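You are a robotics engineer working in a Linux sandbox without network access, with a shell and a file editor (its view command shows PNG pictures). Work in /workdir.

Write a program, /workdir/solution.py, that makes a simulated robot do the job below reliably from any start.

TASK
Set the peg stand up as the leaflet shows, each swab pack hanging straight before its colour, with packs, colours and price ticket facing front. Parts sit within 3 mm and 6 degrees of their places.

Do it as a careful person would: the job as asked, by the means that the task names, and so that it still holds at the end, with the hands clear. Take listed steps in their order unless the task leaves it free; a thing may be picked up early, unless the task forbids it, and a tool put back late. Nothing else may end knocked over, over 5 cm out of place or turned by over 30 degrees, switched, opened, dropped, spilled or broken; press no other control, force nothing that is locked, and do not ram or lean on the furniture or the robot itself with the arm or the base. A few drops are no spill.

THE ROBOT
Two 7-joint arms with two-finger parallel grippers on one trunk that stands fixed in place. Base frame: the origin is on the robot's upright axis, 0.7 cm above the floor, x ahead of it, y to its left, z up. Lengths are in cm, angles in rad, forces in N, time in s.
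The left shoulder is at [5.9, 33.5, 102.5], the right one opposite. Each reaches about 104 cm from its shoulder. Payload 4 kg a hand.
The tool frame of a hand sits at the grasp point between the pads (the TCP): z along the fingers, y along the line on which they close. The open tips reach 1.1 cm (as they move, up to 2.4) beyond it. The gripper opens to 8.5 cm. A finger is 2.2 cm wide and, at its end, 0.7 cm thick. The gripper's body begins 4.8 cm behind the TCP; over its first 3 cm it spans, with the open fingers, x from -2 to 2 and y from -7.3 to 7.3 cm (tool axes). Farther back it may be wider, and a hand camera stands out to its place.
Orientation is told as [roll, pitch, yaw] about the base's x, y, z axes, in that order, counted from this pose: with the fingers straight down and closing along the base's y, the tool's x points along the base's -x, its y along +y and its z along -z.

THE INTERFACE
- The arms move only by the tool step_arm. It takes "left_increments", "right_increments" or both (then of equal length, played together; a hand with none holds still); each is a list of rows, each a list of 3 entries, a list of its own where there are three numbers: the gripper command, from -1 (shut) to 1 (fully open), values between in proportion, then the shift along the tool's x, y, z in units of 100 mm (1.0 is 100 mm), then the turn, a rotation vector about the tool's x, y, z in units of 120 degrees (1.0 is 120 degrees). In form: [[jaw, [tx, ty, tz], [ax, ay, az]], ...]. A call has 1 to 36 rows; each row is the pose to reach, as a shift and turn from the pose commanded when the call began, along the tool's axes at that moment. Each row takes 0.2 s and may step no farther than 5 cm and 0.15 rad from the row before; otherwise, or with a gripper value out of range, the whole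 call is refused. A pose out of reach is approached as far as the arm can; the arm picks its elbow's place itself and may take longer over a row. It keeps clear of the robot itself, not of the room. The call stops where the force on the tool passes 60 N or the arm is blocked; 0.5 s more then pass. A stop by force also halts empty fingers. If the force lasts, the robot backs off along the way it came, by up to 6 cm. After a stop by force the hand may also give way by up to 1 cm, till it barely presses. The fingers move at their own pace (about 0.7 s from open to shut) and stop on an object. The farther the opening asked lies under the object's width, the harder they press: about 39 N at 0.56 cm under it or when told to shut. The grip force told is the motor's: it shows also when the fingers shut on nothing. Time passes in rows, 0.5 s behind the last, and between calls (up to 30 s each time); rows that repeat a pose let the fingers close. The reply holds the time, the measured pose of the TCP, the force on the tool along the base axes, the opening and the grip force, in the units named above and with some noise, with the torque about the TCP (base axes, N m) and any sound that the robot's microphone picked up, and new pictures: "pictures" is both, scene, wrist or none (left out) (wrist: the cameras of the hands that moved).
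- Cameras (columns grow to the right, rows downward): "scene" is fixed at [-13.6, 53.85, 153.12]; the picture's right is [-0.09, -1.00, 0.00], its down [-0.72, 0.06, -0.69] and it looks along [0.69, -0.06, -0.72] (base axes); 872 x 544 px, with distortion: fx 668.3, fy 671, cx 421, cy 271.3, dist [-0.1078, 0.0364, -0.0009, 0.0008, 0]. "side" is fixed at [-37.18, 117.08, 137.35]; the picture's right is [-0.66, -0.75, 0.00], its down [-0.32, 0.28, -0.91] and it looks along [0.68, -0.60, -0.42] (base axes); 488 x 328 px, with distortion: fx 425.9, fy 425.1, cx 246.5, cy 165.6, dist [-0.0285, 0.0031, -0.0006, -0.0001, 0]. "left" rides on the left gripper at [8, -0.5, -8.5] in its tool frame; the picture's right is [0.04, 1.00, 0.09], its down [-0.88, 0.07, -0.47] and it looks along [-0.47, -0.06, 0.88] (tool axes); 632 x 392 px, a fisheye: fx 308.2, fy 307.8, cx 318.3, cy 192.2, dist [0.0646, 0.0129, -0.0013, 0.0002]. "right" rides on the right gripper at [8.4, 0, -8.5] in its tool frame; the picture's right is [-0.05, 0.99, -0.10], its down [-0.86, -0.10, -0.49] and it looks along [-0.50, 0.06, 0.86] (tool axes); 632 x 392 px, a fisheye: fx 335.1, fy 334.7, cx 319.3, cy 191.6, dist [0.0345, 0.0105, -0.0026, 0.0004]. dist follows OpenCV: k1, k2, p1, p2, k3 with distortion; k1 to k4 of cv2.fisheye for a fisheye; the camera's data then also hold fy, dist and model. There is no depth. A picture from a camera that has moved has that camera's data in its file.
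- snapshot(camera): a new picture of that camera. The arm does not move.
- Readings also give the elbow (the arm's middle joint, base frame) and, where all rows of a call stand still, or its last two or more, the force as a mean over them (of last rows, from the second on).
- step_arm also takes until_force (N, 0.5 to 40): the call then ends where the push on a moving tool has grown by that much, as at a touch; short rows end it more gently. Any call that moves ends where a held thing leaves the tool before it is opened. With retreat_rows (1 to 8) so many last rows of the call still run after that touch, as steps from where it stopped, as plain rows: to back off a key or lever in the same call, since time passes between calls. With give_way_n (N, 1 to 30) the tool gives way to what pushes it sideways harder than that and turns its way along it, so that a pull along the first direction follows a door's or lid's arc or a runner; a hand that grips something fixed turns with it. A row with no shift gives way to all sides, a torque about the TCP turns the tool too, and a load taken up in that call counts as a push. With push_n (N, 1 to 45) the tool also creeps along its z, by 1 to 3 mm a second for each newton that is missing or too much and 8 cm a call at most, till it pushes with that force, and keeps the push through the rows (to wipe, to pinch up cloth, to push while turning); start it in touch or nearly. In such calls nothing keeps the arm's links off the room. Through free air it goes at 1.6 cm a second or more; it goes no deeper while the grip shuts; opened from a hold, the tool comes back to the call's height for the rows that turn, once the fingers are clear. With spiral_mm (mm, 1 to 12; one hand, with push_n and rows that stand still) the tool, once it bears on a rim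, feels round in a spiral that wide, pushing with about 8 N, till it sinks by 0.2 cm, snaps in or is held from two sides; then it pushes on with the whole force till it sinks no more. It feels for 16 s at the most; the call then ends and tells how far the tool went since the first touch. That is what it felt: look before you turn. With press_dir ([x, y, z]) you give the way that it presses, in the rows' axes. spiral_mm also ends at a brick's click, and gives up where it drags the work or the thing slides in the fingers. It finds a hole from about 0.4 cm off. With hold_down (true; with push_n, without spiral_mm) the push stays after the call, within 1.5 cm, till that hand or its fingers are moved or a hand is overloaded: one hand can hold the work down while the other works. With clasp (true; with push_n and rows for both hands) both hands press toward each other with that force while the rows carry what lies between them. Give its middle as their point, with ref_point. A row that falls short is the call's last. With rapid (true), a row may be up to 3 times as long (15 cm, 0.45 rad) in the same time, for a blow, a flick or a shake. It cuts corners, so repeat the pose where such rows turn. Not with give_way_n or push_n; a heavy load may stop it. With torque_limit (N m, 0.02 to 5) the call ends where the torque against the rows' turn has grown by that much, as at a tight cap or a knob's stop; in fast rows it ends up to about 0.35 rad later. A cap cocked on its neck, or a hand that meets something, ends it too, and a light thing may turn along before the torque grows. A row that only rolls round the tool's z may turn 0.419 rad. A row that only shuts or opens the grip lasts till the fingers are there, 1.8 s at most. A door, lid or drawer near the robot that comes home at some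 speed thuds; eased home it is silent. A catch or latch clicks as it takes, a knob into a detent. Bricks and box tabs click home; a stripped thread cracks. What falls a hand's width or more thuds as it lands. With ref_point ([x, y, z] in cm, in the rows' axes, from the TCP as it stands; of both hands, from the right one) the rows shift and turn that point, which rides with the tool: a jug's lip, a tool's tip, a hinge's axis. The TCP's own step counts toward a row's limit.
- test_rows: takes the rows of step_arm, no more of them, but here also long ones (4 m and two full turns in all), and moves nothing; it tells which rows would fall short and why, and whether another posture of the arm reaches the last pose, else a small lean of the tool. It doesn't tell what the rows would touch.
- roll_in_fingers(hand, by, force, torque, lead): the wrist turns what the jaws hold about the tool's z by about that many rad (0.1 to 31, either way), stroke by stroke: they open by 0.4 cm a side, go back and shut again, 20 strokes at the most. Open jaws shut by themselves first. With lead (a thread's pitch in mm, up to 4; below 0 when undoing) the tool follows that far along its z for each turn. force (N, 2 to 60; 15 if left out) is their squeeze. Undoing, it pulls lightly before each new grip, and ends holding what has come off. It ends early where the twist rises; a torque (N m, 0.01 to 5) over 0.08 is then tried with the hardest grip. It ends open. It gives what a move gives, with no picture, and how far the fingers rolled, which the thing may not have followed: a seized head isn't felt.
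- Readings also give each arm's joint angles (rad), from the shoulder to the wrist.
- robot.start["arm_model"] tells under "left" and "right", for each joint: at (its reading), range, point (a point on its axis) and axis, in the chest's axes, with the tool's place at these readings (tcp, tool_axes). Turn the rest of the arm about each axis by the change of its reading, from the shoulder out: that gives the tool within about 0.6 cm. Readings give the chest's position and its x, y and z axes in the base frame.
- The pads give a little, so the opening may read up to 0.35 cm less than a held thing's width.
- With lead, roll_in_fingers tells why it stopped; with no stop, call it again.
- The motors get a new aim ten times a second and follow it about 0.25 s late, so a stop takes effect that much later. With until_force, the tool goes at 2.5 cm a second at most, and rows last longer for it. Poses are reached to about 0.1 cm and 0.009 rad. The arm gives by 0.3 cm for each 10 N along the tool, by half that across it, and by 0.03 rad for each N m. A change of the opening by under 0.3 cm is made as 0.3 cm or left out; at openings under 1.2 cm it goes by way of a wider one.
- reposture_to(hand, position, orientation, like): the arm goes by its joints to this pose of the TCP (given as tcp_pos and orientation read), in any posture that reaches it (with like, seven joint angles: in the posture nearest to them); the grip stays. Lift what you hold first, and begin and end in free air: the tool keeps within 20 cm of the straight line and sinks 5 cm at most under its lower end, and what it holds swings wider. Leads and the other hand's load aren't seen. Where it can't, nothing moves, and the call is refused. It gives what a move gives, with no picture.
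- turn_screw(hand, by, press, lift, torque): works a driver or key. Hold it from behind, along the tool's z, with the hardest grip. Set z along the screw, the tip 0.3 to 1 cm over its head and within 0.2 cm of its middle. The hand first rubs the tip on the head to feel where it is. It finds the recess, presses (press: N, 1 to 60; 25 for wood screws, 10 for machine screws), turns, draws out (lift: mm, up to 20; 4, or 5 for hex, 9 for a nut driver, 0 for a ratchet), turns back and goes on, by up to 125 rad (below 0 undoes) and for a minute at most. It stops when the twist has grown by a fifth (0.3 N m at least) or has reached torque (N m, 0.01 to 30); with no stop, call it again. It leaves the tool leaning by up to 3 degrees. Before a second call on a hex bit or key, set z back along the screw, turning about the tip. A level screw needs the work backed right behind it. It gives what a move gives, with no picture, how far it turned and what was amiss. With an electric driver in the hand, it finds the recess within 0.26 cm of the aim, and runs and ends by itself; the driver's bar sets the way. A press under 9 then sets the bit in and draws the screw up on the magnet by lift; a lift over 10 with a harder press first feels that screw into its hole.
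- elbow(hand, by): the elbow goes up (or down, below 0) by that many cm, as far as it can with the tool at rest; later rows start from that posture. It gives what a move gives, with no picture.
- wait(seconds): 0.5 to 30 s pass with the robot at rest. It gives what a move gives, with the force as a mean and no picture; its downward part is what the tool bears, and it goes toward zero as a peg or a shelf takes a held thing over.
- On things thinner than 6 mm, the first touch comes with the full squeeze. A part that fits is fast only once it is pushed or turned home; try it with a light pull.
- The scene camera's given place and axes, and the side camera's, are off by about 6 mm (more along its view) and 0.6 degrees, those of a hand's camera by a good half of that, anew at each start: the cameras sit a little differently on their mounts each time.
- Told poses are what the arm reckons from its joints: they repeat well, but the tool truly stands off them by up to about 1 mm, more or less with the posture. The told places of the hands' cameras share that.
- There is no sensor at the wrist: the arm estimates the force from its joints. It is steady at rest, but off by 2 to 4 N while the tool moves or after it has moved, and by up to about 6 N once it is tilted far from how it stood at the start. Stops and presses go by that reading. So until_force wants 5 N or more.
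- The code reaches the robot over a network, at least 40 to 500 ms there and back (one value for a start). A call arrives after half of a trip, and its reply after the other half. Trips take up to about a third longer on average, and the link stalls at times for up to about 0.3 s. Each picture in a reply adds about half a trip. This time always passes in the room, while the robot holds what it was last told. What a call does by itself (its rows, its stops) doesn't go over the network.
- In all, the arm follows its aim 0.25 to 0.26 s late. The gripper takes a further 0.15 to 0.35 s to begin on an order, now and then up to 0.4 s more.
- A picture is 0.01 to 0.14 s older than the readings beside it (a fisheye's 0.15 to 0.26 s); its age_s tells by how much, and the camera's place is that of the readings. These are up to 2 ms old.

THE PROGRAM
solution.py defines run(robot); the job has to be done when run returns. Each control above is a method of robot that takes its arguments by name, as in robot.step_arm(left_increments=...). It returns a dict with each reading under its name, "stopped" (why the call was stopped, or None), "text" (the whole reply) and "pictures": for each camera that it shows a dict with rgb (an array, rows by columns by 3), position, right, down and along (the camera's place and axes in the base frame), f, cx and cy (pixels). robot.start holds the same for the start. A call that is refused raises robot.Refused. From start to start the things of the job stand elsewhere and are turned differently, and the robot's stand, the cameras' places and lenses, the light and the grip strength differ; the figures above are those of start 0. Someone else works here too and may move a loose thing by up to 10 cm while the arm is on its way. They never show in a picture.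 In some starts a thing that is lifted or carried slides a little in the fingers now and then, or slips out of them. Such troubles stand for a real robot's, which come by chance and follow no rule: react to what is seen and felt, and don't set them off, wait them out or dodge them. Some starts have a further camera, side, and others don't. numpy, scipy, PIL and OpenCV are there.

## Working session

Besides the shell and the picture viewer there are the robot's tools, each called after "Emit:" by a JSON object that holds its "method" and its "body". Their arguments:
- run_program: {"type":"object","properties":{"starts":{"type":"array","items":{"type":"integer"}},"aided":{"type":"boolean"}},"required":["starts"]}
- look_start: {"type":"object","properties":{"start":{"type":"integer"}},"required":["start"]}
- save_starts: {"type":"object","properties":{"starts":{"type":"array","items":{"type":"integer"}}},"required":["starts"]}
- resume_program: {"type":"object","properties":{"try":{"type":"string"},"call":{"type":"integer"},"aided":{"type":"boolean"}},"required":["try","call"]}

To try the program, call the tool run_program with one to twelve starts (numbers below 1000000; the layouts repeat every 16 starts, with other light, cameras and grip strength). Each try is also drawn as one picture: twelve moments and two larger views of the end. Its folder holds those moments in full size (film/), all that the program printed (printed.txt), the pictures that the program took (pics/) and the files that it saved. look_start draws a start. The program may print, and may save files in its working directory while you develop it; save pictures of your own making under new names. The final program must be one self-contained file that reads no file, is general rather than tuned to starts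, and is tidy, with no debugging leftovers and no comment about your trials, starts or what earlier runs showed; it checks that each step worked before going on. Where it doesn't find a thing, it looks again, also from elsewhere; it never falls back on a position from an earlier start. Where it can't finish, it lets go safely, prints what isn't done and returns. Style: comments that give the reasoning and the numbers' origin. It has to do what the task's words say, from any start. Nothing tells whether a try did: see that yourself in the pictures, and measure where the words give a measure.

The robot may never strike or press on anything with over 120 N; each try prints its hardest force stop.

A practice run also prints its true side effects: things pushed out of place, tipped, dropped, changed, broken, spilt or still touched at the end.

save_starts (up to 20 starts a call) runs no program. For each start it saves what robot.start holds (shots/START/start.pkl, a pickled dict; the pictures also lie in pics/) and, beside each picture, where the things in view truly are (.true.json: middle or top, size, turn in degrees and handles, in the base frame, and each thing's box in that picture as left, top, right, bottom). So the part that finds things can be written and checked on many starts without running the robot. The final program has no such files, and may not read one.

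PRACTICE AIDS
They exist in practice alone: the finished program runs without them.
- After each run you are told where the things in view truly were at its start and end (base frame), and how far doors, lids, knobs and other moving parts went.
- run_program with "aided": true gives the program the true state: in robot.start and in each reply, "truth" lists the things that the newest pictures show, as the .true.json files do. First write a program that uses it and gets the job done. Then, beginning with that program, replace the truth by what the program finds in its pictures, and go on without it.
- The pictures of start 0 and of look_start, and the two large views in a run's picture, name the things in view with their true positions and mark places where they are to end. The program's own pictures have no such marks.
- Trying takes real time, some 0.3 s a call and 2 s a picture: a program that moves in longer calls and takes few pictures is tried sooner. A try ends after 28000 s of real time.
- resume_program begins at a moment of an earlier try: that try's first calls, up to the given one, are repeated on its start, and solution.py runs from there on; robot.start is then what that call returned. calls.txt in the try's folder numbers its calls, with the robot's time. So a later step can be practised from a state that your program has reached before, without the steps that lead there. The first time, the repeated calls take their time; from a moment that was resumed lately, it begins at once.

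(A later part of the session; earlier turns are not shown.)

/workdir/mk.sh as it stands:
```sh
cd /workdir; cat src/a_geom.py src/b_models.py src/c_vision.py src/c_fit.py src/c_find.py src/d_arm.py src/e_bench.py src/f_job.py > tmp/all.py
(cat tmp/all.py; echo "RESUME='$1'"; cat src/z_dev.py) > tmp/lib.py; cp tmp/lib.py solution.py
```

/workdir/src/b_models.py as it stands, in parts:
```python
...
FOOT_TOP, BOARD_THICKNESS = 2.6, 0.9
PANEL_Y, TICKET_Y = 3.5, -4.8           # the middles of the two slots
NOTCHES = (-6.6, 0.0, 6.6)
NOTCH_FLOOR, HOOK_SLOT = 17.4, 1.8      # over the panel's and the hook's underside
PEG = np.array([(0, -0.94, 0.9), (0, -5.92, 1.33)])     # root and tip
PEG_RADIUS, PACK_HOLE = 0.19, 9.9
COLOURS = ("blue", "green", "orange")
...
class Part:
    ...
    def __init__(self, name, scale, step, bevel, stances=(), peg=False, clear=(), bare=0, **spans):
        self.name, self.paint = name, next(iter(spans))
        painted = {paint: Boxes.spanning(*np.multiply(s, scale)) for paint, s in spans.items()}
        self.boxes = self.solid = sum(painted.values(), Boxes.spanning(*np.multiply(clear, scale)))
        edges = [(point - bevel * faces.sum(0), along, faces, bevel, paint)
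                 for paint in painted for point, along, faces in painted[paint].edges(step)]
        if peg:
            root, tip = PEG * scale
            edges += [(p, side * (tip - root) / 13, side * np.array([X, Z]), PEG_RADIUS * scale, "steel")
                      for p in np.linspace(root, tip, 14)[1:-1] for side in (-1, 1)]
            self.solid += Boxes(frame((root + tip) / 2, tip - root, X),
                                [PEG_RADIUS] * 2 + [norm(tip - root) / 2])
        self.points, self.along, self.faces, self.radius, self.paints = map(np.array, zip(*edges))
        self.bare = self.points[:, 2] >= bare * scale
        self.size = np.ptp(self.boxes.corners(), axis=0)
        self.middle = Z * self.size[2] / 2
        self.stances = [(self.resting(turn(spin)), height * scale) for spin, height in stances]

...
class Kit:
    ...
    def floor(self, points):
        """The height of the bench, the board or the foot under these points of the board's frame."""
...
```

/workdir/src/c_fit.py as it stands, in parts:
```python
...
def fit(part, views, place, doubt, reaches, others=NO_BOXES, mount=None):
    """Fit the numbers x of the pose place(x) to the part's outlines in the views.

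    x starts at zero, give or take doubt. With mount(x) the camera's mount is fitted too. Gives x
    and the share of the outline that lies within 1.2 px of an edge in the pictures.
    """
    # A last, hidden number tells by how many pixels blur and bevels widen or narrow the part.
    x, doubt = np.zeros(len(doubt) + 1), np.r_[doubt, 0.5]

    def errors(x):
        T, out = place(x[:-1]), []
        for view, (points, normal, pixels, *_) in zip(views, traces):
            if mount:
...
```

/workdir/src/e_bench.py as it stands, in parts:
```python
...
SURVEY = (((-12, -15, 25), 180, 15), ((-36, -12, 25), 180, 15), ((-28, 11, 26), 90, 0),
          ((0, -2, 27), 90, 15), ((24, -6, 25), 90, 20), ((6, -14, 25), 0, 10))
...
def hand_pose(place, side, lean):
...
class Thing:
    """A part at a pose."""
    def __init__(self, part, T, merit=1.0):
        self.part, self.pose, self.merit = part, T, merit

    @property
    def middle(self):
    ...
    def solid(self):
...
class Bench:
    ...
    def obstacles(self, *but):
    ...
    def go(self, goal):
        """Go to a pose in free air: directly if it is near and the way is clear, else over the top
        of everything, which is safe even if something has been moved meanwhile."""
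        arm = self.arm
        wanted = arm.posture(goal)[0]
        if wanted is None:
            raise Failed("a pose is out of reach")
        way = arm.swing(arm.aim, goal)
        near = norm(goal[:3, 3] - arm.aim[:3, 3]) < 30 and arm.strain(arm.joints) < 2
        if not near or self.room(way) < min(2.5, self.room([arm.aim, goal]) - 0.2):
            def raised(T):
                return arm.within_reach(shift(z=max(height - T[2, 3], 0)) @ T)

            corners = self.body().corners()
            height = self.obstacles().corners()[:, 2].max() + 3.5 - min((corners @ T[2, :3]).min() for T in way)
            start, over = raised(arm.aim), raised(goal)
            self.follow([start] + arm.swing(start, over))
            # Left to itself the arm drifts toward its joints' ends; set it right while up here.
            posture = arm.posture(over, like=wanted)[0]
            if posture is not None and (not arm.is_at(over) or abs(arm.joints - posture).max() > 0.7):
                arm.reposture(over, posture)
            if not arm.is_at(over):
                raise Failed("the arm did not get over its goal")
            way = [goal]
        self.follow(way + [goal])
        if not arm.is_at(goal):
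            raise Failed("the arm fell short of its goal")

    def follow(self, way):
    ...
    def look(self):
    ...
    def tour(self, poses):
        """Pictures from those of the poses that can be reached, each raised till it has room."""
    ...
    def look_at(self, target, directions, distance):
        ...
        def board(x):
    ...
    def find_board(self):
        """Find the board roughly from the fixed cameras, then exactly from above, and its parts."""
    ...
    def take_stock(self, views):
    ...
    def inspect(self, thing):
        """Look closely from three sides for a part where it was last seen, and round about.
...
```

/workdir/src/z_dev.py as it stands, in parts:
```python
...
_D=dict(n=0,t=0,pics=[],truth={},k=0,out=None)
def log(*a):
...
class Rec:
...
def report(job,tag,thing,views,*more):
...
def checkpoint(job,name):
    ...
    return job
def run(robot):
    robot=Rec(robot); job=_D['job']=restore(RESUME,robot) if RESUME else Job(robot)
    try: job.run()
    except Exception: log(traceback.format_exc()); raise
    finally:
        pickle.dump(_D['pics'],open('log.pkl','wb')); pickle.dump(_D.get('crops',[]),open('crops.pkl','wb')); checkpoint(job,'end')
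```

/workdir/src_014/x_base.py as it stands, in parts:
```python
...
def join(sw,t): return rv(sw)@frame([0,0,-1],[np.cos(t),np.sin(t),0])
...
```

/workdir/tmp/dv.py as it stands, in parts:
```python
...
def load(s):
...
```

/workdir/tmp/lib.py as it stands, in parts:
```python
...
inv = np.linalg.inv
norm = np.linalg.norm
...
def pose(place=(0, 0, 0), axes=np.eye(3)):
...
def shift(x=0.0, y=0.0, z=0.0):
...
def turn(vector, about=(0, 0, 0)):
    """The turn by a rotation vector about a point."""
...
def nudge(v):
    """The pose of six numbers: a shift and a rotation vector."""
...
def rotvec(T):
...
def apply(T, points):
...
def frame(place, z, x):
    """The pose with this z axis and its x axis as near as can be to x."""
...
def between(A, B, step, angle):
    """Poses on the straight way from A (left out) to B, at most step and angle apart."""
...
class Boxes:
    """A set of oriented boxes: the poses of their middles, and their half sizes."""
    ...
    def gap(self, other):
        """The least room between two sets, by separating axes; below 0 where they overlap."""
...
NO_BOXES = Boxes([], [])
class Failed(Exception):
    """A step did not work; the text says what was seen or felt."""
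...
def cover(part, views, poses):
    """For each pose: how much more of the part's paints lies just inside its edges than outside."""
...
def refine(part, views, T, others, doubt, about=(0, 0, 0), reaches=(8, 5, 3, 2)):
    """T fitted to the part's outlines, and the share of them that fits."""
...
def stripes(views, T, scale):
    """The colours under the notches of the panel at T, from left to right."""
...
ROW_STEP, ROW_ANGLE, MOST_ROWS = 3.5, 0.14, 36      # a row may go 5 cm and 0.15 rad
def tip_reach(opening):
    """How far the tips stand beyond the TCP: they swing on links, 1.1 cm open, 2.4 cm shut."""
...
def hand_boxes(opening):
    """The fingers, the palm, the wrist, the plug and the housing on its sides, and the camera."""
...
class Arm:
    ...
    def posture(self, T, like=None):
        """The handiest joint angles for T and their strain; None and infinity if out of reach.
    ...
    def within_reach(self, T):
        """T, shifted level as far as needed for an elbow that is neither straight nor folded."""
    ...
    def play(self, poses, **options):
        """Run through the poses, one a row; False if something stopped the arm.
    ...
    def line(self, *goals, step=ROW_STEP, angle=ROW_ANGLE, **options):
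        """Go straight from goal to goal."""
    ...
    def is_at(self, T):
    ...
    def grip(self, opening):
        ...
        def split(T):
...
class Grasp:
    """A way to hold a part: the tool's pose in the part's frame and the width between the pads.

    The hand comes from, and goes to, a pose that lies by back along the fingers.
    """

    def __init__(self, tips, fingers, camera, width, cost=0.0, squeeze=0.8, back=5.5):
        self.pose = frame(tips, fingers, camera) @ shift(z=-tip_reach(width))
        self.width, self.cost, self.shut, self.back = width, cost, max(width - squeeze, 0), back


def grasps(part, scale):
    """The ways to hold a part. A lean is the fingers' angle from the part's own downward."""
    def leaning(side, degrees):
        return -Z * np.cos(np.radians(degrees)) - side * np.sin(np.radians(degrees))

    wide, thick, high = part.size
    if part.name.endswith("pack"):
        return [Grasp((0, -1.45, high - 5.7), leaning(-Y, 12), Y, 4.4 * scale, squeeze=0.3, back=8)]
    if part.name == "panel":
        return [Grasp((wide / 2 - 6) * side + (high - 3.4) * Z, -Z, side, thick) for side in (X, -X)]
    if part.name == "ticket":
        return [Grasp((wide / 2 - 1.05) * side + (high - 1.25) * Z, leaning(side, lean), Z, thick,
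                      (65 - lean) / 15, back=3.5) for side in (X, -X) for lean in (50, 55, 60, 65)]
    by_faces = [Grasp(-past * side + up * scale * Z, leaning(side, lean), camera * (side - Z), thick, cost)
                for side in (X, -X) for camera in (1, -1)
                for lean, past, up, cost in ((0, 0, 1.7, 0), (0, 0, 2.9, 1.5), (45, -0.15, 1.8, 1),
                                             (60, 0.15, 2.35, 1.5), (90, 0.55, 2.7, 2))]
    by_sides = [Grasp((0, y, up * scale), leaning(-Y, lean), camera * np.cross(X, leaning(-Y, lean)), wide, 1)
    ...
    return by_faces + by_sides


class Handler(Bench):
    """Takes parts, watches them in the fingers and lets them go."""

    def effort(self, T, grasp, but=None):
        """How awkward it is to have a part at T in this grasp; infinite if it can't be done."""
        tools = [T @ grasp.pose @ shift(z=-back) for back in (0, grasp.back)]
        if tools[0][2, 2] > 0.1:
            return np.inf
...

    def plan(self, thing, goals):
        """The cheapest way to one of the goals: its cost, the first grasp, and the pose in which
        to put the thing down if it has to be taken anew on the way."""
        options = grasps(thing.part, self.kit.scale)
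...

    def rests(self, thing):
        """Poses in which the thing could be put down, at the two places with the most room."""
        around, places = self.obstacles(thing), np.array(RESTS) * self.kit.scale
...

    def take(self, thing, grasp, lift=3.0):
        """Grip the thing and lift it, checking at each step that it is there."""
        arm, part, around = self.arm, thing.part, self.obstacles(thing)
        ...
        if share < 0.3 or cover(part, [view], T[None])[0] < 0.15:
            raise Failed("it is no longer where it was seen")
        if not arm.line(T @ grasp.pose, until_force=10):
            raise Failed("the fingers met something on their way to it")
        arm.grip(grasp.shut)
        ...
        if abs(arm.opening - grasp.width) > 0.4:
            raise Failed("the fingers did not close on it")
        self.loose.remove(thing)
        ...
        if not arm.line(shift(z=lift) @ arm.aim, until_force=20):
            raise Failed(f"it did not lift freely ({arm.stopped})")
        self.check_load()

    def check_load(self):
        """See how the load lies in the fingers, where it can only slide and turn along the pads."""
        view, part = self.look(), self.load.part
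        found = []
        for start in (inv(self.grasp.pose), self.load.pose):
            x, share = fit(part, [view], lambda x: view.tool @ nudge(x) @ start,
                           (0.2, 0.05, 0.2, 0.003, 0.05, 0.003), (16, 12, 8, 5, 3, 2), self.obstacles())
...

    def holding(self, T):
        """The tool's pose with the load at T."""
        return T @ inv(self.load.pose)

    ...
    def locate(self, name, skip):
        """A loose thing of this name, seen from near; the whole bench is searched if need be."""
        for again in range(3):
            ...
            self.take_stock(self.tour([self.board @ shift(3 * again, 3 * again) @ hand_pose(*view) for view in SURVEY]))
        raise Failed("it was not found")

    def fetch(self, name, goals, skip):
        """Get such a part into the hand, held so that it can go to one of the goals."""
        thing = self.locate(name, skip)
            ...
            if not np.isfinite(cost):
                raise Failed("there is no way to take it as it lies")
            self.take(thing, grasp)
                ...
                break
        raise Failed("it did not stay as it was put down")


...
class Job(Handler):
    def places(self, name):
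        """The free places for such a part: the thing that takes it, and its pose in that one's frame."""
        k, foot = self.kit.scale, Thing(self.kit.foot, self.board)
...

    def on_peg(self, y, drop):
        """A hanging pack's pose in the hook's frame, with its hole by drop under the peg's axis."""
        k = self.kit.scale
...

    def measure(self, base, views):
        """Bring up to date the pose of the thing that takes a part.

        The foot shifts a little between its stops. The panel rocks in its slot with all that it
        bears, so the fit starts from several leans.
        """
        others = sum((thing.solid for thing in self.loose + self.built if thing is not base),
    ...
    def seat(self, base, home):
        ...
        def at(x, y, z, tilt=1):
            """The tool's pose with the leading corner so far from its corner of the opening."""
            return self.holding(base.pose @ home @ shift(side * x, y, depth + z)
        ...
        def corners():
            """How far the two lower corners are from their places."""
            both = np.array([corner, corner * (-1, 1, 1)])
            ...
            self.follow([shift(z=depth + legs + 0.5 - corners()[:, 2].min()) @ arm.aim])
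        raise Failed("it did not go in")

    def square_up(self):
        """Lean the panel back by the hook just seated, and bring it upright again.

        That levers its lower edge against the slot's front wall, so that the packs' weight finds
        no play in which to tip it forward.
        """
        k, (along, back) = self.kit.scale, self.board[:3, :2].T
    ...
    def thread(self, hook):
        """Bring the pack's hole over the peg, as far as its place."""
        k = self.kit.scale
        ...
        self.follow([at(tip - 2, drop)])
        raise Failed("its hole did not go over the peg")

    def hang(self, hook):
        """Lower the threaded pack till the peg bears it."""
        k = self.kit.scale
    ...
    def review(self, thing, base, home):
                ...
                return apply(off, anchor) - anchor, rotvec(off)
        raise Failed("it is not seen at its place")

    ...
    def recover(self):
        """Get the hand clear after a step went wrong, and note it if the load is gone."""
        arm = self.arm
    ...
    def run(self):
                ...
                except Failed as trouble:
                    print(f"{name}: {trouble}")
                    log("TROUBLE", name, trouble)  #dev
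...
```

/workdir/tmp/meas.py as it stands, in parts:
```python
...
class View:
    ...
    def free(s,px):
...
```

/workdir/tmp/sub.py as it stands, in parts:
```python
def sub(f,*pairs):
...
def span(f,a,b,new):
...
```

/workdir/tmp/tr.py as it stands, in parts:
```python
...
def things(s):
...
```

```bash
cd /workdir/tmp && cat > e6.py <<'E'
from sub import *
sub('b_models.py',("self.name, self.paint = name, next(iter(spans))","self.name, self.kind, self.paint = name, name.split()[-1], next(iter(spans))"))
sub('c_fit.py',("and the share of the outline that lies within 1.2 px of an edge","and the share of the outline that lies within about 1.2 px of an edge"))
sub('e_bench.py',('''            if not arm.is_at(over):
                raise''','''            down = between(arm.aim, goal, ROW_STEP, ROW_ANGLE)
            if not arm.is_at(over) and self.room(down) < min(1, self.room([goal]) - 0.2):
                raise'''),
 ("        self.part, self.pose, self.merit = part, T, merit\n","        self.part, self.pose, self.merit = part, T, merit\n        self.place = self.grasp = None      # once on the stand: where it belongs, how it was held\n"))
E
python3 e6.py; cat > ../src/f_job.py <<'E'
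# ---------------------------------------------------------------- taking and holding

SPARE = 0.8     # the jaws come to a part, and leave it, at least this much wider than it is
# Free places to stand a part on, in front of the rail and the foot and on the bench at the left.
RESTS = ((-25, -10), (-12, -10), (3, -10), (-45, -4), (-45, 8))


class Grasp:
    """A way to hold a part: the tool's pose in the part's frame and the width between the pads.

    The hand comes from, and goes to, a pose that lies by back along the fingers. The jaws are
    asked for squeeze less than the width; from 0.56 cm on that is their full force.
    """

    def __init__(self, tips, fingers, camera, width, cost=0.0, squeeze=0.8, back=5.5):
        self.pose = frame(tips, fingers, camera) @ shift(z=-tip_reach(width))
        self.width, self.cost, self.shut, self.back = width, cost, max(width - squeeze, 0), back


def grasps(part, scale):
    """The ways to hold a part. A lean is the fingers' angle from the part's own downward."""
    def leaning(side, degrees):
        return -Z * np.cos(np.radians(degrees)) - side * np.sin(np.radians(degrees))

    wide, thick, high = part.size
    if part.kind == "pack":
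        # Lightly by the blister's sides: that spares the card, and the camera sees hole and peg.
        return [Grasp((0, -1.45, high - 5.55), leaning(-Y, 12), Y, 4.4 * scale, squeeze=0.3, back=8)]
    if part.kind == "panel":
        # By a tooth, as near the middle as lets the camera look past the end at the slot.
        return [Grasp((wide / 2 - 6) * side + (high - 3.4) * Z, -Z, side, thick) for side in (X, -X)]
    if part.kind == "ticket":
        # By an end, leaning outward, so that the hand passes under and beside the hanging packs.
        return [Grasp((wide / 2 - 1.05) * side + (high - 1.25) * Z, leaning(side, lean), Z, thick,
                      (65 - lean) / 15, back=3.5) for side in (X, -X) for lean in (55, 60, 65)]
    # A hook may lie any way. The tips go as far past its middle as peg and bench allow.
    by_faces = [Grasp(-past * side + up * scale * Z, leaning(side, lean),
                      camera * np.cross(Y, leaning(side, lean)), thick, cost)
                for side in (X, -X) for camera in (1, -1)
                for lean, past, up, cost in ((0, 0, 1.7, 0), (0, 0, 2.9, 1.5), (45, -0.15, 1.8, 1),
                                             (60, 0.15, 2.35, 1.5), (90, 0.55, 2.7, 2),
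                                             (110, 0.3, 2.9, 2.5), (130, -0.05, 2.9, 3))]
    by_sides = [Grasp((0, y, up * scale), leaning(-Y, lean), camera * np.cross(X, leaning(-Y, lean)), wide, 1)
                for lean, y, up in ((0, -0.5, 1.7), (45, -0.2, 1.9), (135, -0.2, 1.9)) for camera in (1, -1)]
    return by_faces + by_sides


class Handler(Bench):
    """Takes parts, watches them in the fingers and lets them go."""

    def __init__(self, robot):
        super().__init__(robot)
        self.grasp = None       # how the load is held
        self.gripped = None     # the load's pose in the tool frame when it was last known for sure

    def effort(self, T, grasp, but=None):
        """How awkward it is to have a part at T in this grasp; infinite if it can't be done."""
        tools = [T @ grasp.pose @ shift(z=-back) for back in (0, grasp.back)]
        if tools[0][2, 2] > 0.1:
            return np.inf
        strain = max(self.arm.posture(tool)[1] for tool in tools)
        if strain > 3:
            return np.inf
        # The grasps of packs and ticket are shaped to just pass the packs that already hang.
        packs = [thing for thing in self.built if thing.part.kind == "pack"]
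        around = self.obstacles(but, *packs) + (self.kit.leaflet + self.kit.ground).at(self.board)
        room = min(hand_boxes(grasp.width + SPARE).at(tool).gap(around) for tool in tools)
        return strain + 0.3 / room if room > 0.12 else np.inf

    def plan(self, thing, goals):
        """The cheapest way to one of the goals: its cost, the first grasp, and the pose in which
        to put the thing down if it has to be taken anew on the way (only hooks stand firmly)."""
        options = grasps(thing.part, self.kit.scale)
        first = np.array([grasp.cost + self.effort(thing.pose, grasp, thing) for grasp in options])
        onward = last = np.array([min(self.effort(T, grasp, thing) for T in goals) for grasp in options])
        log("plan", first, "\n     ", last)  #dev
        rests = self.rests(thing) if thing.part.kind == "hook" and (first + last).min() > 5 else []
        if rests:
            table = np.array([[grasp.cost / 2 + self.effort(T, grasp, thing) for grasp in options] for T in rests])
            for _ in range(2):
                via = table + (table + onward).min(1, keepdims=True) + 1
                onward = np.minimum(last, via.min(0))
        best = np.argmin(first + onward)
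        rest = rests[via[:, best].argmin()] if onward[best] < last[best] else None
        log("chosen", best, (first + onward)[best], None if rest is None else (inv(self.board) @ rest)[:3].round(1).tolist())  #dev
        return (first + onward)[best], options[best], rest

    def rests(self, thing):
        """Poses in which the thing could be put down, at the two places with the most room."""
        around, places = self.obstacles(thing), np.array(RESTS) * self.kit.scale
        places = sorted((self.board @ shift(*place, self.kit.floor(place)) for place in places),
                        key=lambda T: -min(Boxes(T, (1, 1, 1)).gap(around), 2.5))[:2]
        poses = [T @ turn(angle * Z) @ stance for T in places for stance, _ in thing.part.stances[:4]
                 for angle in np.radians(np.arange(0, 360, 45))]
        return [T for T in poses if thing.part.solid.at(T).gap(around) > 0.7]

    def take(self, thing, grasp, lift=3.0):
        """Grip the thing and lift it, checking at each step that it is there."""
        arm, part, around = self.arm, thing.part, self.obstacles(thing)
        tool = thing.pose @ grasp.pose
        spare = max((2.0, 1.5, 1.1, SPARE),
                    key=lambda s: min(hand_boxes(grasp.width + s).at(tool).gap(around), s / 2))
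        arm.grip(grasp.width + spare)
        self.go(tool @ shift(z=-grasp.back))
        view = self.look()
        T, share = refine(part, [view], thing.pose, around, (0.05,) * 3 + (0.003,) * 3, part.middle)
        report(self, "hover", Thing(part, T), [view], share, cover(part, [view], T[None]), spare, (T - thing.pose)[:3, 3])  #dev
        if share * cover(part, [view], T[None])[0] < 0.06:
            raise Failed("it is no longer where it was seen")
        if not arm.line(T @ grasp.pose, until_force=10):
            raise Failed("the fingers met something on their way to it")
        arm.grip(grasp.shut)
        log("gripped", arm.opening, grasp.width, arm.force)  #dev
        self.grasp, self.gripped = grasp, inv(grasp.pose)
        if self.empty() or arm.opening > grasp.width + 0.4:
            raise Failed("the fingers did not close on it")
        (self.built if thing in self.built else self.loose).remove(thing)
        self.load = Thing(part, self.gripped)
        if not arm.line(shift(z=lift) @ arm.aim, until_force=20):
            raise Failed("it did not lift freely")
        self.check_load()

    def empty(self):
        """Whether the jaws have reached the opening asked, which a part between them prevents."""
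        return self.arm.opening < self.grasp.shut + 0.08

    def check_load(self, hanging=True):
        """See how the load lies in the fingers, where it can only slide and turn along the pads.

        A hook or pack that hangs freely may have slid down. Each guess but the first has to fit
        clearly better to be believed.
        """
        view, part = self.look(), self.load.part
        guesses = [(self.gripped, 0), (self.load.pose, 0.05)]
        if hanging and part.kind in ("hook", "pack"):
            guesses += [(pose(-down * view.tool[2, :3]) @ self.load.pose, 0.09) for down in (0.5, 1, 1.5, 2)]
        found = []
        for start, handicap in guesses:
            x, share = fit(part, [view], lambda x: view.tool @ nudge(x) @ start,
                           (0.2, 0.05, 0.2, 0.003, 0.05, 0.003), (16, 12, 8, 5, 3, 2), self.obstacles())
            found.append(Thing(part, nudge(x) @ start, share - handicap))
        best = max(found, key=lambda thing: thing.merit)
        D = best.pose @ self.grasp.pose  #dev
        report(self, "load", Thing(part, view.tool @ best.pose, best.merit), [view], D[:3, 3].round(2), np.degrees(rotvec(D)).round(1), found.index(best), self.arm.opening)  #dev
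        if best.merit < 0.15 or self.empty():
            raise Failed("it is not in the fingers as it was taken")
        self.load.pose = best.pose
        return view

    def holding(self, T):
        """The tool's pose with the load at T."""
        return T @ inv(self.load.pose)

    def held(self):
        """The load as it stands in the base frame."""
        thing = Thing(self.load.part, self.arm.tool @ self.load.pose)
        thing.place, thing.grasp = self.load.place, self.grasp
        return thing

    def release(self, things):
        """Open the fingers and draw them back; the load joins that list of things."""
        things.append(self.held())
        things is self.built and self.look()  #dev
        self.arm.grip(self.grasp.width + SPARE)
        self.load = None
        self.follow([self.arm.aim @ shift(z=-self.grasp.back)])
        return things[-1]

    def put_down(self, T):
        """Lower the load at T till it is felt to stand, and let go."""
        self.go(self.holding(shift(z=3.5) @ T))
        with contextlib.suppress(Failed):
            self.check_load()
        self.arm.line(self.holding(shift(z=2) @ T), self.holding(shift(z=-1.5) @ T), step=0.2, until_force=6)
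        return self.release(self.loose)

    def set_aside(self):
        """Put the load down at a free place, upright if that can be done."""
        rests = self.rests(self.load)
        if not rests:
            raise Failed("there is no room to put it down")
        self.put_down(min(rests, key=lambda T: self.effort(T, self.grasp) - 2 * T[2, 2]))

    def locate(self, name, skip):
        """A loose thing of this name, seen from near; the whole bench is searched if need be."""
        for again in range(3):
            if again:
                aside = shift(3 * again - 3, 3 * again - 3)
                self.take_stock(self.tour([self.board @ aside @ hand_pose(*view) for view in SURVEY]))
            # Hooks that lie need the room at the notches most, so they come first.
            known = sorted((thing for thing in self.loose if thing.part.name == name),
                           key=lambda thing: (thing.merit < 0.12, thing.pose[2, 2] > 0.7, round(thing.middle[0])))
            for i in range(len(known)):
                thing = self.inspect(known[(skip + i) % len(known)])
                if thing:
                    return thing
        raise Failed("it was not found")

    def fetch(self, name, goals, skip):
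        """Get such a part into the hand, held so that it can go to one of the goals."""
        thing = self.locate(name, skip)
        for _ in range(4):
            cost, grasp, rest = self.plan(thing, goals)
            if not np.isfinite(cost):
                raise Failed("there is no way to take it as it lies")
            self.take(thing, grasp)
            if rest is None:
                return
            thing = self.inspect(self.put_down(rest))
            if not thing:
                break
        raise Failed("it did not stay as it was put down")


# ---------------------------------------------------------------- the job

# The leaflet's steps: a part's name, and how many such are then on the stand.
PACKS = tuple((colour + " pack", 1) for colour in COLOURS)
STEPS = (("panel", 1), ("hook", 1), ("hook", 2), ("hook", 3), *PACKS, ("ticket", 1))
# The depth of each part's slot or notch; how much higher the trailing corner is held on the way
# in; and how far past its expected place the slot's end is felt for.
SEATS = {"panel": (2.0, 1.4, 0.3), "hook": (1.6, 0.6, 0.2), "ticket": (1.3, 1.5, 0.8)}
ROCKING = 0.05                  # the panel's play of 0.1 cm over its slot's depth
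PACK_Y = -2.94                  # a pack's place along its peg, from the leaflet's view from above
PACK_LEAN = np.radians(5)       # a pack hangs so, because the blister's weight is before the card
HOLE_PLAY = 0.4                 # the hole's radius less the peg's


class Job(Handler):
    """Sets the stand up."""

    def on_stand(self, name):
        return [thing for thing in self.built if thing.part.name == name]

    def places(self, name):
        """The free places for such a part: the thing that takes it, and its pose in that one's frame."""
        k = self.kit.scale
        if name in ("panel", "ticket"):
            y = PANEL_Y if name == "panel" else TICKET_Y
            return [(Thing(self.kit.foot, self.board), shift(0, y * k, (FOOT_TOP - SEATS[name][0]) * k))]
        panel, hooks = self.built[0], self.on_stand("hook")
        if name == "hook":
            homes = [shift(x * k, 0, (NOTCH_FLOOR - HOOK_SLOT) * k) for x in NOTCHES]
            return [(panel, home) for home in homes
                    if all(norm((panel.pose @ home - hook.pose)[:3, 3]) > 3 for hook in hooks)]
        hooks.sort(key=lambda hook: hook.middle @ panel.pose[:3, 0])
        return [(hooks[self.stripes.index(name.split()[0])], self.on_peg(PACK_Y * k, HOLE_PLAY * k))]

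    # -- the panel's lean

    def pivot(self):
        """The point halfway down its slot about which the panel rocks."""
        return apply(self.built[0].pose, SEATS["panel"][0] / 2 * self.kit.scale * Z)

    def lean(self):
        """How far the panel leans back."""
        return self.built[0].pose[:3, 2] @ self.board[:3, 1]

    def rocked(self, angle):
        """The turn that leans the panel back by this angle."""
        return turn(-angle * self.board[:3, 0], self.pivot())

    def note_rocking(self, angle):
        rocking = self.rocked(angle)
        for thing in self.built:
            if thing.part.kind != "ticket":
                thing.pose = rocking @ thing.pose

    def measure(self, base, views):
        """Bring up to date the pose of the thing that takes a part.

        The foot shifts a little between its stops. The panel rocks in its slot with all that it
        bears, so the fit starts from several leans, of which the last known is favoured.
        """
        others = sum((thing.solid for thing in self.loose + self.built if thing is not base),
                     self.held().solid if self.load else NO_BOXES)
        starts = [base.pose]
        if base in self.built:
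            others += self.kit.foot.boxes.at(self.board)
            starts += [self.rocked(lean - self.lean()) @ base.pose for lean in np.linspace(-ROCKING, ROCKING, 7)]
        doubt = {"foot": (0.1, 0.1, 0.01, 1e-4, 1e-4, 0.003), "panel": (0.02, 0.05, 0.02, 0.01, 1e-4, 0.003),
                 "hook": (0.1, 0.2, 0.03, 0.005, 0.003, 0.02)}[base.part.kind]
        fits = [refine(base.part, views, T, others, doubt) for T in starts]
        T, share = max(fits, key=lambda fitted: fitted[1] + 0.12 * (fitted is fits[0]))
        report(self, "base", Thing(base.part, T), views, share)  #dev
        if share > 0.35:
            if base in self.built:
                was, now = (apply(P, 2 * base.part.middle) - self.pivot() for P in (base.pose, T))
                self.note_rocking((now - was) @ self.board[:3, 1] / now[2])
            base.pose = T

    def square_up(self):
        """Lean the panel back by the hook just seated, and bring it upright again.

        That levers its lower edge against the slot's front wall, so that the packs' weight finds
        no play in which to tip it forward.
        """
        slot = apply(self.board, PANEL_Y * self.kit.scale * Y)
        lean = (self.held().middle - slot) @ self.board[:3, 1] / (self.held().middle - self.pivot())[2]
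        self.arm.line(*[self.rocked(to * ROCKING - lean) @ self.arm.tool for to in (1.1, 0.1)], step=0.15, angle=0.04)
        log("squared", lean, self.arm.force @ self.board[:3, :3])  #dev
        self.note_rocking(-self.lean())

    # -- panel, hooks and ticket

    def tap(self, T):
        """Stand the load on its lower edge at T, as one squares a deck of cards.

        The camera sees panel and ticket edge on and can't tell if they have slid or sagged. The
        touch turns them level between the pads and tells how low they hang.
        """
        tool = T @ self.grasp.pose
        self.go(T @ shift(0, -2.3, 3.5) @ self.grasp.pose)
        self.follow([shift(z=2.3) @ tool])
        self.look()  #dev
        if self.arm.line(shift(z=-1) @ tool, step=0.2, until_force=12):
            raise Failed("it was not felt to touch the foot")
        log("tap", self.arm.tool[2, 3] - tool[2, 3], self.arm.force)  #dev
        self.gripped = self.load.pose = inv(self.grasp.pose) @ shift(z=tool[2, 3] - self.arm.tool[2, 3])

    def seat(self, base, home):
        """Lower the load into its slot or notch, which has 0.1 cm of play.

        Tilted, with one corner first, it only has to be right across the slot. That corner then
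        feels for the slot's end, and the rest is turned down after it.
        """
        arm, part, k = self.arm, self.load.part, self.kit.scale
        hook = part.kind == "hook"
        depth, rise, press = np.multiply(SEATS[part.kind], (k, 1, 1))
        legs = HOOK_SLOT * k * hook         # a hook's legs reach this far below the bridge that sits
        side = np.sign(apply(self.grasp.pose, (2, 0, -10))[0]) * (-1 if hook else 1)
        corner, inset = np.array([side * part.size[0] / 2, 0, legs]), 0.45 * rise

        def at(x, y, z, tilt=1):
            """The tool's pose with the leading corner so far from its corner of the opening."""
            return self.holding(base.pose @ home @ shift(side * x, y, depth + z)
                                @ turn(tilt * side * rise / part.size[0] * Y, corner))

        def corners():
            """How far the two lower corners are from their places."""
            both = np.array([corner, corner * (-1, 1, 1)])
            return apply(inv(base.pose @ home) @ self.held().pose, both) - both

        def now(tag, *more):  #dev
            log(tag, *more, ((corners()[0] - depth * Z) * (side, 1, 1)).round(2), round(corners()[1, 2] - depth, 2), (arm.force @ self.board[:3, :3]).round(1))  #dev

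        if hook:
            self.go(at(-inset, -3, legs + 2.5))
            self.check_load()
            self.follow([at(-inset, 0, legs + 2.3)])
        else:
            self.tap(base.pose @ home @ shift(0, -0.35 - part.size[1], depth))
        for y in (0, 0.06, -0.06, 0.12, -0.12, 0.2, -0.2):
            self.follow([at(-inset, 0, legs + 0.8)])
            self.measure(base, [self.check_load()])
            self.follow([at(-inset, y, legs + 0.5)])
            if not arm.line(at(-inset, y, -rise / 2), step=0.2, until_force=6):
                now("blocked", y)  #dev
                continue
            now("entered", y)  #dev
            wall = 0
            if not arm.line(at(press, y, -rise / 2), step=0.12, until_force=6):
                wall = side * corners()[0, 0]
            now("slid", wall)  #dev
            arm.line(at(wall + min(press, 0.25), y, -0.6 * rise, 0), step=0.15, angle=0.04)
            now("upright")  #dev
            arm.line(at(wall, y, -0.9 * depth, 0), at(wall, y, -depth - 1.5, 0), step=0.2, until_force=8)
            now("home")  #dev
            self.check_load(hanging=False)
            now("seen")  #dev
            if corners()[:, 2].max() < 0.5:
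                return
            self.follow([shift(z=depth + legs + 0.5 - corners()[:, 2].min()) @ arm.aim])
        raise Failed("it did not go in")

    # -- packs

    def on_peg(self, y, drop):
        """A hanging pack's pose in the hook's frame, with its hole by drop under the peg's axis."""
        k = self.kit.scale
        height = np.interp(-y, -PEG[:, 1] * k, PEG[:, 2] * k) - drop
        return shift(0, y, height) @ turn(PACK_LEAN * X) @ shift(z=-PACK_HOLE * k)

    def hanging(self, hook, y, drop):
        """The same in the base frame, but square to the board however the hook is turned."""
        T = hook.pose @ self.on_peg(y, drop)
        return turn(rotvec(self.board @ inv(hook.pose)), apply(T, PACK_HOLE * self.kit.scale * Z)) @ T

    def thread(self, hook):
        """Bring the pack's hole over the peg, as far as its place."""
        k = self.kit.scale
        tip = PEG[1, 1] * k

        def at(y, drop):
            return self.holding(self.hanging(hook, y, drop))

        self.go(at(tip - 3.5, 0))
        self.check_load()
        for drop in (0, 0.3, -0.3):
            self.follow([at(tip - 0.8, drop)])
            self.measure(hook, [self.check_load()])
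            before = self.load.pose
            went = self.arm.line(at(tip - 0.4, drop), at(PACK_Y * k, drop), step=0.3, angle=0.04, until_force=6)
            log("thread", went, self.arm.force @ self.board[:3, :3])  #dev
            self.measure(hook, [self.check_load(hanging=False)])
            # A peg that misses the hole is felt, or it turns the pack in the fingers.
            if went and norm(rotvec(inv(before) @ self.load.pose)) < 0.12:
                return
        self.follow([at(tip - 2, drop)])
        raise Failed("its hole did not go over the peg")

    def hang(self, hook):
        """Lower the threaded pack till the peg bears it."""
        k = self.kit.scale
        poses = [self.hanging(hook, PACK_Y * k, drop) for drop in (0.1, HOLE_PLAY * k + 0.1)]
        self.arm.line(*map(self.holding, poses), step=0.15, angle=0.04)
        log("lowered", self.arm.force @ self.board[:3, :3])  #dev

    # -- the steps

    def arrived(self):
        """Whether the load is within a peg's free length of the place that it is meant for."""
        if self.load.place is None:
            return False
        base, home = self.load.place
        return norm(apply(base.pose @ home, self.load.part.middle) - self.held().middle) < 3

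    def install(self, name, attempt):
        """Fetch such a part, unless it is in the hand, and leave it at its place."""
        places = self.places(name)
        if not self.load:
            self.fetch(name, [base.pose @ home for base, home in places], attempt // 2)
        self.load.place = min(places, key=lambda place: self.effort(place[0].pose @ place[1], self.grasp))
        base, home = self.load.place
        if self.load.part.kind == "pack":
            if not self.arrived():
                self.thread(base)
            self.hang(base)
        else:
            self.seat(base, home)
        if name == "hook":
            self.square_up()
        self.release(self.built)

    def review(self, thing):
        """Look at a thing on the stand; gives how far it is shifted and turned from its place."""
        (base, home), part, k = thing.place, thing.part, self.kit.scale
        pack = part.kind == "pack"
        anchor, target = PACK_HOLE * k * Z * pack, apply(base.pose @ home, 0.8 * part.size[2] * Z)
        # Weight keeps a pack plumb. From the front its edges are lost against its stripe.
        doubt = (0.2, 0.3, 0.15, 0.01, 0.015, 0.08) if pack else (0.2, 0.2, 0.3, 0.03, 0.04, 0.08)
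        front = 0.05 if pack else -0.5
        for aside, distance in ((0.45, 18), (0.2, 22)):
            views = self.look_at(target, [self.board[:3, :3] @ (x, front, 1) for x in (aside, -aside)], distance)
            if not views:
                continue
            self.measure(base, views)
            place = self.hanging(base, PACK_Y * k, HOLE_PLAY * k) if pack else base.pose @ home
            guesses = {"pack": [shift(y=y) for y in (-2, -1, 1)], "panel": [turn(a * X) for a in (-ROCKING, ROCKING)]}
            fits = [refine(part, views, place @ guess, self.obstacles(thing), doubt, anchor, (14, 10, 7, 5, 3, 2))
                    for guess in [np.eye(4)] + guesses.get(part.kind, [shift(z=0.7), shift(z=1.4)])]
            T, share = max(fits, key=lambda fitted: fitted[1] + 0.05 * (fitted is fits[0]))
            off = inv(place) @ T
            report(self, "review", Thing(part, T), views, share, cover(part, views, T[None]), (apply(off, anchor) - anchor).round(2), np.degrees(rotvec(off)).round(1))  #dev
            if share > 0.25:
                thing.pose = T
                if part.kind == "panel":
                    self.stripes = stripes(views, T, k)
                return apply(off, anchor) - anchor, rotvec(off)
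        self.built.remove(thing)
        self.note_fallen(thing)
        raise Failed("it is not seen at its place")

    def note_fallen(self, thing):
        """Have the thing looked for on the bench under where it last was."""
        self.loose.append(Thing(thing.part, shift(z=self.board[2, 3] - thing.pose[2, 3]) @ thing.pose))

    def recover(self):
        """Get the hand clear after a step went wrong, and note it if the load is gone."""
        arm = self.arm
        if self.load and self.empty():
            (self.built.append if self.arrived() else self.note_fallen)(self.held())
            self.load = None
        if not self.load:
            arm.grip(arm.opening + SPARE * (self.grasp is not None and arm.opening < self.grasp.width + 0.5))
        elif self.load.part.kind == "pack" and self.arrived():
            return                          # it is on its peg, and would lift the hook out
        self.follow([shift(z=4) @ arm.aim])
        if self.load and self.load.part.kind == "hook":
            self.set_aside()                # a new grip undoes any slide that the camera missed

    def settle(self, name, count):
        """See to it that the count-th part of this name sits in its place; False if that fails."""
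        for attempt in range(6):
            try:
                log("=====", name, attempt)  #dev
                if len(self.on_stand(name)) < count:
                    self.install(name, attempt)
                thing = self.on_stand(name)[-1]
                shifted, turned = map(abs, self.review(thing))
                # Slots and notches hold their parts in place once they are down; only a pack's
                # place along the peg and its turn are free. The task allows 0.3 cm and 0.1 rad.
                pack = thing.part.kind == "pack"
                if turned.max() < 0.1 and (shifted[1] < 0.2 + 0.03 * attempt and turned[2] < 0.05 + 0.01 * attempt if pack else shifted[2] < 0.4):
                    checkpoint(self, "s%d" % len(self.built))  #dev
                    return True
                log("AGAIN")  #dev
                if attempt < 5:
                    self.take(thing, thing.grasp, 0.3 if pack else 4)
            except (Failed, self.robot.Refused) as trouble:
                print(f"{name}: {trouble}")
                log("TROUBLE", name, trouble)  #dev
                with contextlib.suppress(Failed, self.robot.Refused):
                    self.recover()
        return False

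    def leave(self):
        """Put down what is still held, and lift the hand clear."""
        if self.load and self.arrived():
            self.release(self.built)
        elif self.load:
            self.set_aside()
        self.follow([self.arm.within_reach(shift(z=5) @ self.arm.aim)])

    def run(self):
        """Do the job; gives the names of the parts that are not known to be in place."""
        self.find_board()
        checkpoint(self, "board")  #dev
        # The ticket goes in close by the packs, so they are checked once more after it.
        steps = STEPS + PACKS
        for i, step in enumerate(steps):
            if not self.settle(*step):
                return sorted({name for name, _ in steps[i:]})
        return []


def run(robot):
    job = Job(robot)
    try:
        undone = job.run()
        print("Not done: " + ", ".join(undone) if undone else "The peg stand is set up.")
    except (Failed, robot.Refused) as trouble:
        print(f"Nothing is done: {trouble}")
    with contextlib.suppress(Failed, robot.Refused):
        job.leave()
E
cat > e7.py <<'E'
from sub import *
sub('f_job.py',("        self.load = Thing(part, self.gripped)\n","        self.load = Thing(part, self.gripped)\n        self.load.place = thing.place\n"),("    job = Job(robot)\n","    job = Job(robot)\n    _D['job'] = job  #dev\n"))
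span('z_dev.py','def run(robot):',None,'''_run=run
def run(robot):
    robot=Rec(robot)
    try: _run(robot); _D['job'].look(); log('END')
    except Exception: log(traceback.format_exc()); raise
    finally:
        pickle.dump(_D['pics'],open('log.pkl','wb')); pickle.dump(_D.get('crops',[]),open('crops.pkl','wb')); checkpoint(_D['job'],'end')
''')
E
python3 e7.py; sh ../mk.sh; python3 -c "import lib"; grep -h "gripped" ../runs/01[34]*/dbg.txt | awk '$5>3{printf "%.2f ", $4-($5-0.3)}'; echo; grep -h "load .* pack" ../runs/014_start4/dbg.txt | sed 's/.*\] \([0-9.]*\) ERR.*/\1/' | tr '\n' ' '; df -h /workdir | tail -1; du -sh ../runs
```

```text
0.25 0.20 0.25 0.25 0.29 0.23 0.20 0.24 0.24 0.20 0.21 0.25 0.21 0.21 0.23 0.23 0.21 0.23 0.23 0.27 0.23 0.23 
4.33 4.33 4.33 4.33 4.35 4.35 4.35 4.35 4.33 4.33 4.33 4.33 4.33 /dev/vda        252G  3.5G   78G   5% /
1.9G	../runs
```

Emit:
{"method": "run_program", "body": {"starts": [8,14,3], "aided": true}}

```text
start 8: the program ran to its end; ended at 263 s after 161 calls; force stops 0; side effects: none; picture: runs/015_start8/film.png
truly, at the start (base frame, cm): back panel middle [34.4, 68.0, 80.7], turned 142.0 degrees; peg hook middle [21.4, 56.1, 73.7], turned 14.0 degrees; blue swab pack middle [56.3, 29.9, 77.1], turned -41.0 degrees; peg hook middle [37.8, 35.7, 72.8], turned -114.0 degrees; green swab pack middle [68.9, 28.0, 77.1], turned -42.0 degrees; peg hook middle [33.0, 47.5, 73.7], turned 18.0 degrees; orange swab pack middle [65.5, 40.4, 77.1], turned -41.0 degrees; price ticket middle [32.2, 65.4, 73.7], turned 139.0 degrees; stand foot middle [48.1, 47.3, 73.1], turned -41.0 degrees; peg stand board middle [48.1, 47.3, 72.7], turned -41.0 degrees; peg stand leaflet middle [80.8, 54.2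, 84.3], turned -40.0 degrees
truly, at the end (base frame, cm): back panel middle [50.2, 49.8, 81.3], turned -41.0 degrees; peg hook middle [53.2, 44.0, 88.7], turned -41.0 degrees; blue swab pack middle [56.3, 29.9, 77.1], turned -41.0 degrees; peg hook middle [37.8, 35.7, 72.8], turned -114.0 degrees; green swab pack middle [68.9, 28.0, 77.1], turned -42.0 degrees; peg hook middle [48.7, 48.0, 88.7], turned -42.0 degrees; orange swab pack middle [65.5, 40.4, 77.1], turned -41.0 degrees; price ticket middle [32.2, 65.4, 73.7], turned 139.0 degrees; stand foot middle [48.1, 47.4, 73.1], turned -41.0 degrees; peg stand board middle [48.1, 47.4, 72.7], turned -41.0 degrees
hook: the arm fell short of its goal
hook: the arm fell short of its goal
hook: the arm fell short of its goal
hook: the arm fell short of its goal
hook: the arm fell short of its goal
hook: the arm fell short of its goal
Not done: blue pack, green pack, hook, orange pack, ticket

start 14: the program ran to its end; ended at 595 s after 330 calls; force stops 0; side effects: none; picture: runs/015_start14/film.png
truly, at the start (base frame, cm): back panel middle [32.7, 71.4, 81.8], turned 139.0 degrees; peg hook middle [9.3, 60.7, 72.8], turned -63.0 degrees; blue swab pack middle [53.3, 32.8, 78.1], turned -42.0 degrees; peg hook middle [29.4, 42.9, 72.8], turned -36.0 degrees; green swab pack middle [66.3, 30.8, 78.1], turned -42.0 degrees; peg hook middle [22.9, 59.7, 74.5], turned 173.0 degrees; orange swab pack middle [62.9, 43.5, 78.1], turned -42.0 degrees; price ticket middle [28.5, 68.3, 74.6], turned 138.0 degrees; stand foot middle [45.0, 50.8, 73.9], turned -42.0 degrees; peg stand board middle [45.0, 50.8, 73.5], turned -42.0 degrees
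truly, at the end (base frame, cm): back panel middle [47.1, 53.0, 82.4], turned -42.0 degrees; peg hook middle [40.6, 55.1, 89.8], turned -42.0 degrees; blue swab pack middle [40.2, 54.7, 84.5], turned -41.0 degrees; peg hook middle [45.3, 50.9, 89.8], turned -42.0 degrees; green swab pack middle [44.9, 50.5, 84.5], turned -41.0 degrees; peg hook middle [50.0, 46.7, 89.8], turned -42.0 degrees; orange swab pack middle [49.7, 46.3, 84.5], turned -41.0 degrees; price ticket middle [42.0, 47.4, 75.8], turned -42.0 degrees; stand foot middle [45.1, 50.8, 73.9], turned -42.0 degrees; peg stand board middle [45.1, 50.8, 73.5], turned -42.0 degrees
The peg stand is set up.

start 3: the program ran to its end; ended at 857 s after 416 calls; force stops 0; side effects: none; picture: runs/015_start3/film.png
truly, at the start (base frame, cm): back panel middle [46.5, 70.4, 80.8], turned 129.0 degrees; peg hook middle [23.4, 73.1, 72.8], turned -164.0 degrees; blue swab pack middle [59.7, 28.1, 77.1], turned -51.0 degrees; peg hook middle [64.6, 50.0, 73.7], turned 19.0 degrees; green swab pack middle [72.0, 24.3, 77.1], turned -51.0 degrees; peg hook middle [44.7, 35.2, 73.7], turned -23.0 degrees; orange swab pack middle [70.6, 37.0, 77.1], turned -51.0 degrees; price ticket middle [41.0, 66.0, 73.8], turned 129.0 degrees; stand foot middle [54.4, 46.7, 73.1], turned -51.0 degrees; peg stand board middle [54.4, 46.7, 72.7], turned -51.0 degrees
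truly, at the end (base frame, cm): back panel middle [56.7, 48.5, 81.3], turned -51.0 degrees; peg hook middle [50.8, 51.6, 88.6], turned -51.0 degrees; blue swab pack middle [50.3, 51.2, 83.4], turned -50.0 degrees; peg hook middle [54.7, 46.8, 88.6], turned -51.0 degrees; green swab pack middle [54.3, 46.4, 83.4], turned -50.0 degrees; peg hook middle [58.6, 42.1, 88.7], turned -50.0 degrees; orange swab pack middle [66.6, 44.1, 74.0], turned -179.0 degrees; price ticket middle [41.1, 65.9, 73.8], turned 129.0 degrees; stand foot middle [54.4, 46.7, 73.1], turned -51.0 degrees; peg stand board middle [54.4, 46.7, 72.7], turned -51.0 degrees
orange pack: the arm was stopped on its way (stopped in row 7 (left hand): the held thing left the tool; the commanded pose is now the measured one)
orange pack: it was not found
orange pack: it was not found
orange pack: it was not found
orange pack: it was not found
orange pack: it was not found
Not done: blue pack, green pack, orange pack, ticket
```

```bash
cd /workdir; cat > tmp/fin.py <<'E'
# fin.py glob : final true offsets from nominal (board axes, cm) + digest of the log
import sys,pickle,glob,re,numpy as np
np.set_printoptions(precision=2,suppress=True,linewidth=200)
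for d in sorted(glob.glob('/workdir/runs/'+sys.argv[1])):
    st,_,k,*_=pickle.load(open(d+'/cp_end.pkl','rb')); B=st['board'].copy(); L=pickle.load(open(d+'/log.pkl','rb')); T={}
    for e in L:
        for t in e['truth']:
            if t['name']=='stand foot': B[:3,3]=np.array(t['centre'])-(0,0,1.3*k)
            x=((np.array(t['centre'])-B[:3,3])@B[:3,:3])
            if t['name']!='peg hook': T[t['name']]=t
            elif x[2]>15 and e is not None and 'review' in e['tag']: T['hook%d'%round(x[0]/6.3)]=t
    s=''
    for n,nom in (('back panel',(0,3.5,10.1)),('hook-1',(-6.6,1,17.5)),('hook0',(0,1,17.5)),('hook1',(6.6,1,17.5)),('blue swab pack',0),('green swab pack',0),('orange swab pack',0),('price ticket',(0,-4.8,3.3))):
        if n not in T: continue
        x=(np.array(T[n]['centre'])-B[:3,3])@B[:3,:3]; nom=nom or (6.6*np.clip(round(x[0]/6.3),-1,1),.24,12.0); o=x-np.array(nom)*k
        yaw=(T[n]['yaw']-np.degrees(np.arctan2(B[1,0],B[0,0]))+180)%360-180
        s+=' %s'%n[:2]+('--' if abs(o).max()>3 else '(%.0f,%.0f,%.0f;y%.0f t%s)'%(*(o*10).round()+0,round(yaw)+0,T[n]['tilt']))
    txt=open(d+'/dbg.txt').read(); g=''
    for l in txt.split('\n'):
        w=l.split()[2:]
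        if not w: continue
        if w[0]=='=====': g+=' '+w[1][:2]+':'
        elif w[0] in('blocked','entered'): g+=w[0][0]
        elif w[0]=='tap': g+='T%.1f'%float(w[1])
        elif w[0]=='thread': g+='t' if w[1]=='True' else 'x'
        elif w[0]=='AGAIN': g+='A'
        elif w[0]=='TROUBLE': g+='!'
        elif w[0]=='chosen' and w[3]!='None': g+='R'
    print(d.split('/')[-1],s,'\n     ',g)
E
python3 tmp/fin.py '015*'; grep -B7 -m2 TROUBLE runs/015_start8/dbg.txt | cut -c1-200; grep -B6 -A3 -m1 TROUBLE runs/015_start3/dbg.txt | cut -c1-200; python3 tmp/hist.py '015_start3' orange | tail -4
```

```text
015_start14  ba(0,-4,0;y0 t3) ho(2,-8,2;y0 t5) ho(1,-8,2;y0 t5) ho(0,-8,2;y0 t5) bl(1,-6,2;y1 t5) gr(1,-6,2;y1 t5) or(0,-5,2;y1 t5) pr(0,0,0;y0 t0) 
       pa:T-0.0e ho:e ho:Re ho:e bl:t gr:t or:t ti:T-0.0e bl: gr: or:
015_start3  ba(1,-4,-1;y0 t2) ho(1,-6,3;y0 t5) ho(1,-6,3;y0 t5) ho(0,-6,4;y1 t2) bl(1,-5,2;y1 t5) gr(2,-5,2;y1 t5) or-- pr-- 
       pa:T1.3ee ho:e ho:e ho:e bl:tA bl: gr:t or:! or:! or:! or:! or:! or:!
015_start8  ba(0,-1,0;y0 t0) ho(1,-1,5;y-1 t0) ho(-1,-1,5;y0 t0) bl-- gr-- or-- pr-- 
       pa:T-0.1e ho:e ho:e ho:! ho:! ho:! ho:! ho:! ho:!
[129 224s] #31 load hook m0.54 [-0.03  3.41 15.03] [-0.2 -0.6  0.3] [ 0.1  -0.03  0.17] [-0.  -1.6  0.1] 1 1.76 ERR [-0.11  0.02 -0.16] yaw -41/-41.0 tilt 1/3
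[129 224s] seen [ 0.03  0.1  -1.51] -1.49 [1.1 0.2 0.6]
[130 227s] squared 0.009 [ 1.875 -0.611 -0.1  ]
[137 239s] #32 base panel m1.00 [0.01 3.24 0.45] [-0.  -0.1  0.1] 0.613 ERR [-0.01 -0.01 -0.14] yaw -41/-41.0 tilt 0/0
[137 239s] #33 review hook m1.00 [ 0.04  3.23 15.1 ] [ 0.8 -0.2 -0.3] 0.747 [0.463] [ 0.06 -0.02  0.05] [ 0.8 -0.1 -0.5] ERR [-0.05 -0.04 -0.03] yaw -42/-42.0 tilt 1/0
[137 239s] CHECKPOINT s3 cpu 18
[137 239s] ===== hook 0
[142 245s] TROUBLE hook the arm fell short of its goal
[144 248s] ===== hook 1
[145 249s] TROUBLE hook the arm fell short of its goal
      [0.502]
[256 513s] chosen 0 0.727 None
[260 520s] #71 hover orange pack m1.00 [17.75  7.09 -0.09] [0.2 0.  0.3] 0.788 [0.484] 2.0 [-0.015  0.014  0.006] ERR [-0.04 -0.02 -0.11] yaw -50/-51.0 tilt 0/0
[262 527s] gripped 4.04 4.134 [-0.3 -0.6  1.3]
[264 529s] #72 load orange pack m0.73 [17.79  7.23  3.05] [ 1.   0.1 -0.1] [ 0.13 -0.02 -0.14] [0.  0.9 0. ] 0 4.04 ERR [-0.07  0.1   0.03] yaw -51/-51.0 tilt 1/0
[265 532s]    >> stopped in row 7 (left hand): the held thing left the tool; the commanded pose is now the measured one ['heard: thud']
[265 532s] TROUBLE orange pack the arm was stopped on its way (stopped in row 7 (left hand): the held thing left the tool; the commanded pose is now the measured one)
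[267 536s] ===== orange pack 1
[287 574s] #73 found ticket m0.17 [-23.33   1.86   0.01] [ 0.2 -0.  -0.2] 0.524 [0.17, 0.16, 0.16] ERR [-0.06 -0.1  -0.09] yaw -51/129.0 tilt 0/0
[300 604s] #74 found ticket m0.26 [-23.34   1.98  -0.03] [-0.  -0.  -0.9] 0.653 [0.26, 0.24, 0.21] ERR [-0.07  0.03 -0.12] yaw -52/129.0 tilt 0/0
/015_start3 0.94
   2 tour/find_board/run/run ('orang', [18.92, 6.79, 5.56], 0, 0)
   264 check_load/take/fetch/install ('orang', [19.0, 6.72, 8.75], 0, 0)
   269 tour/look_at/inspect/locate ('orang', [10.37, 8.29, 2.26], -128, 103)
```

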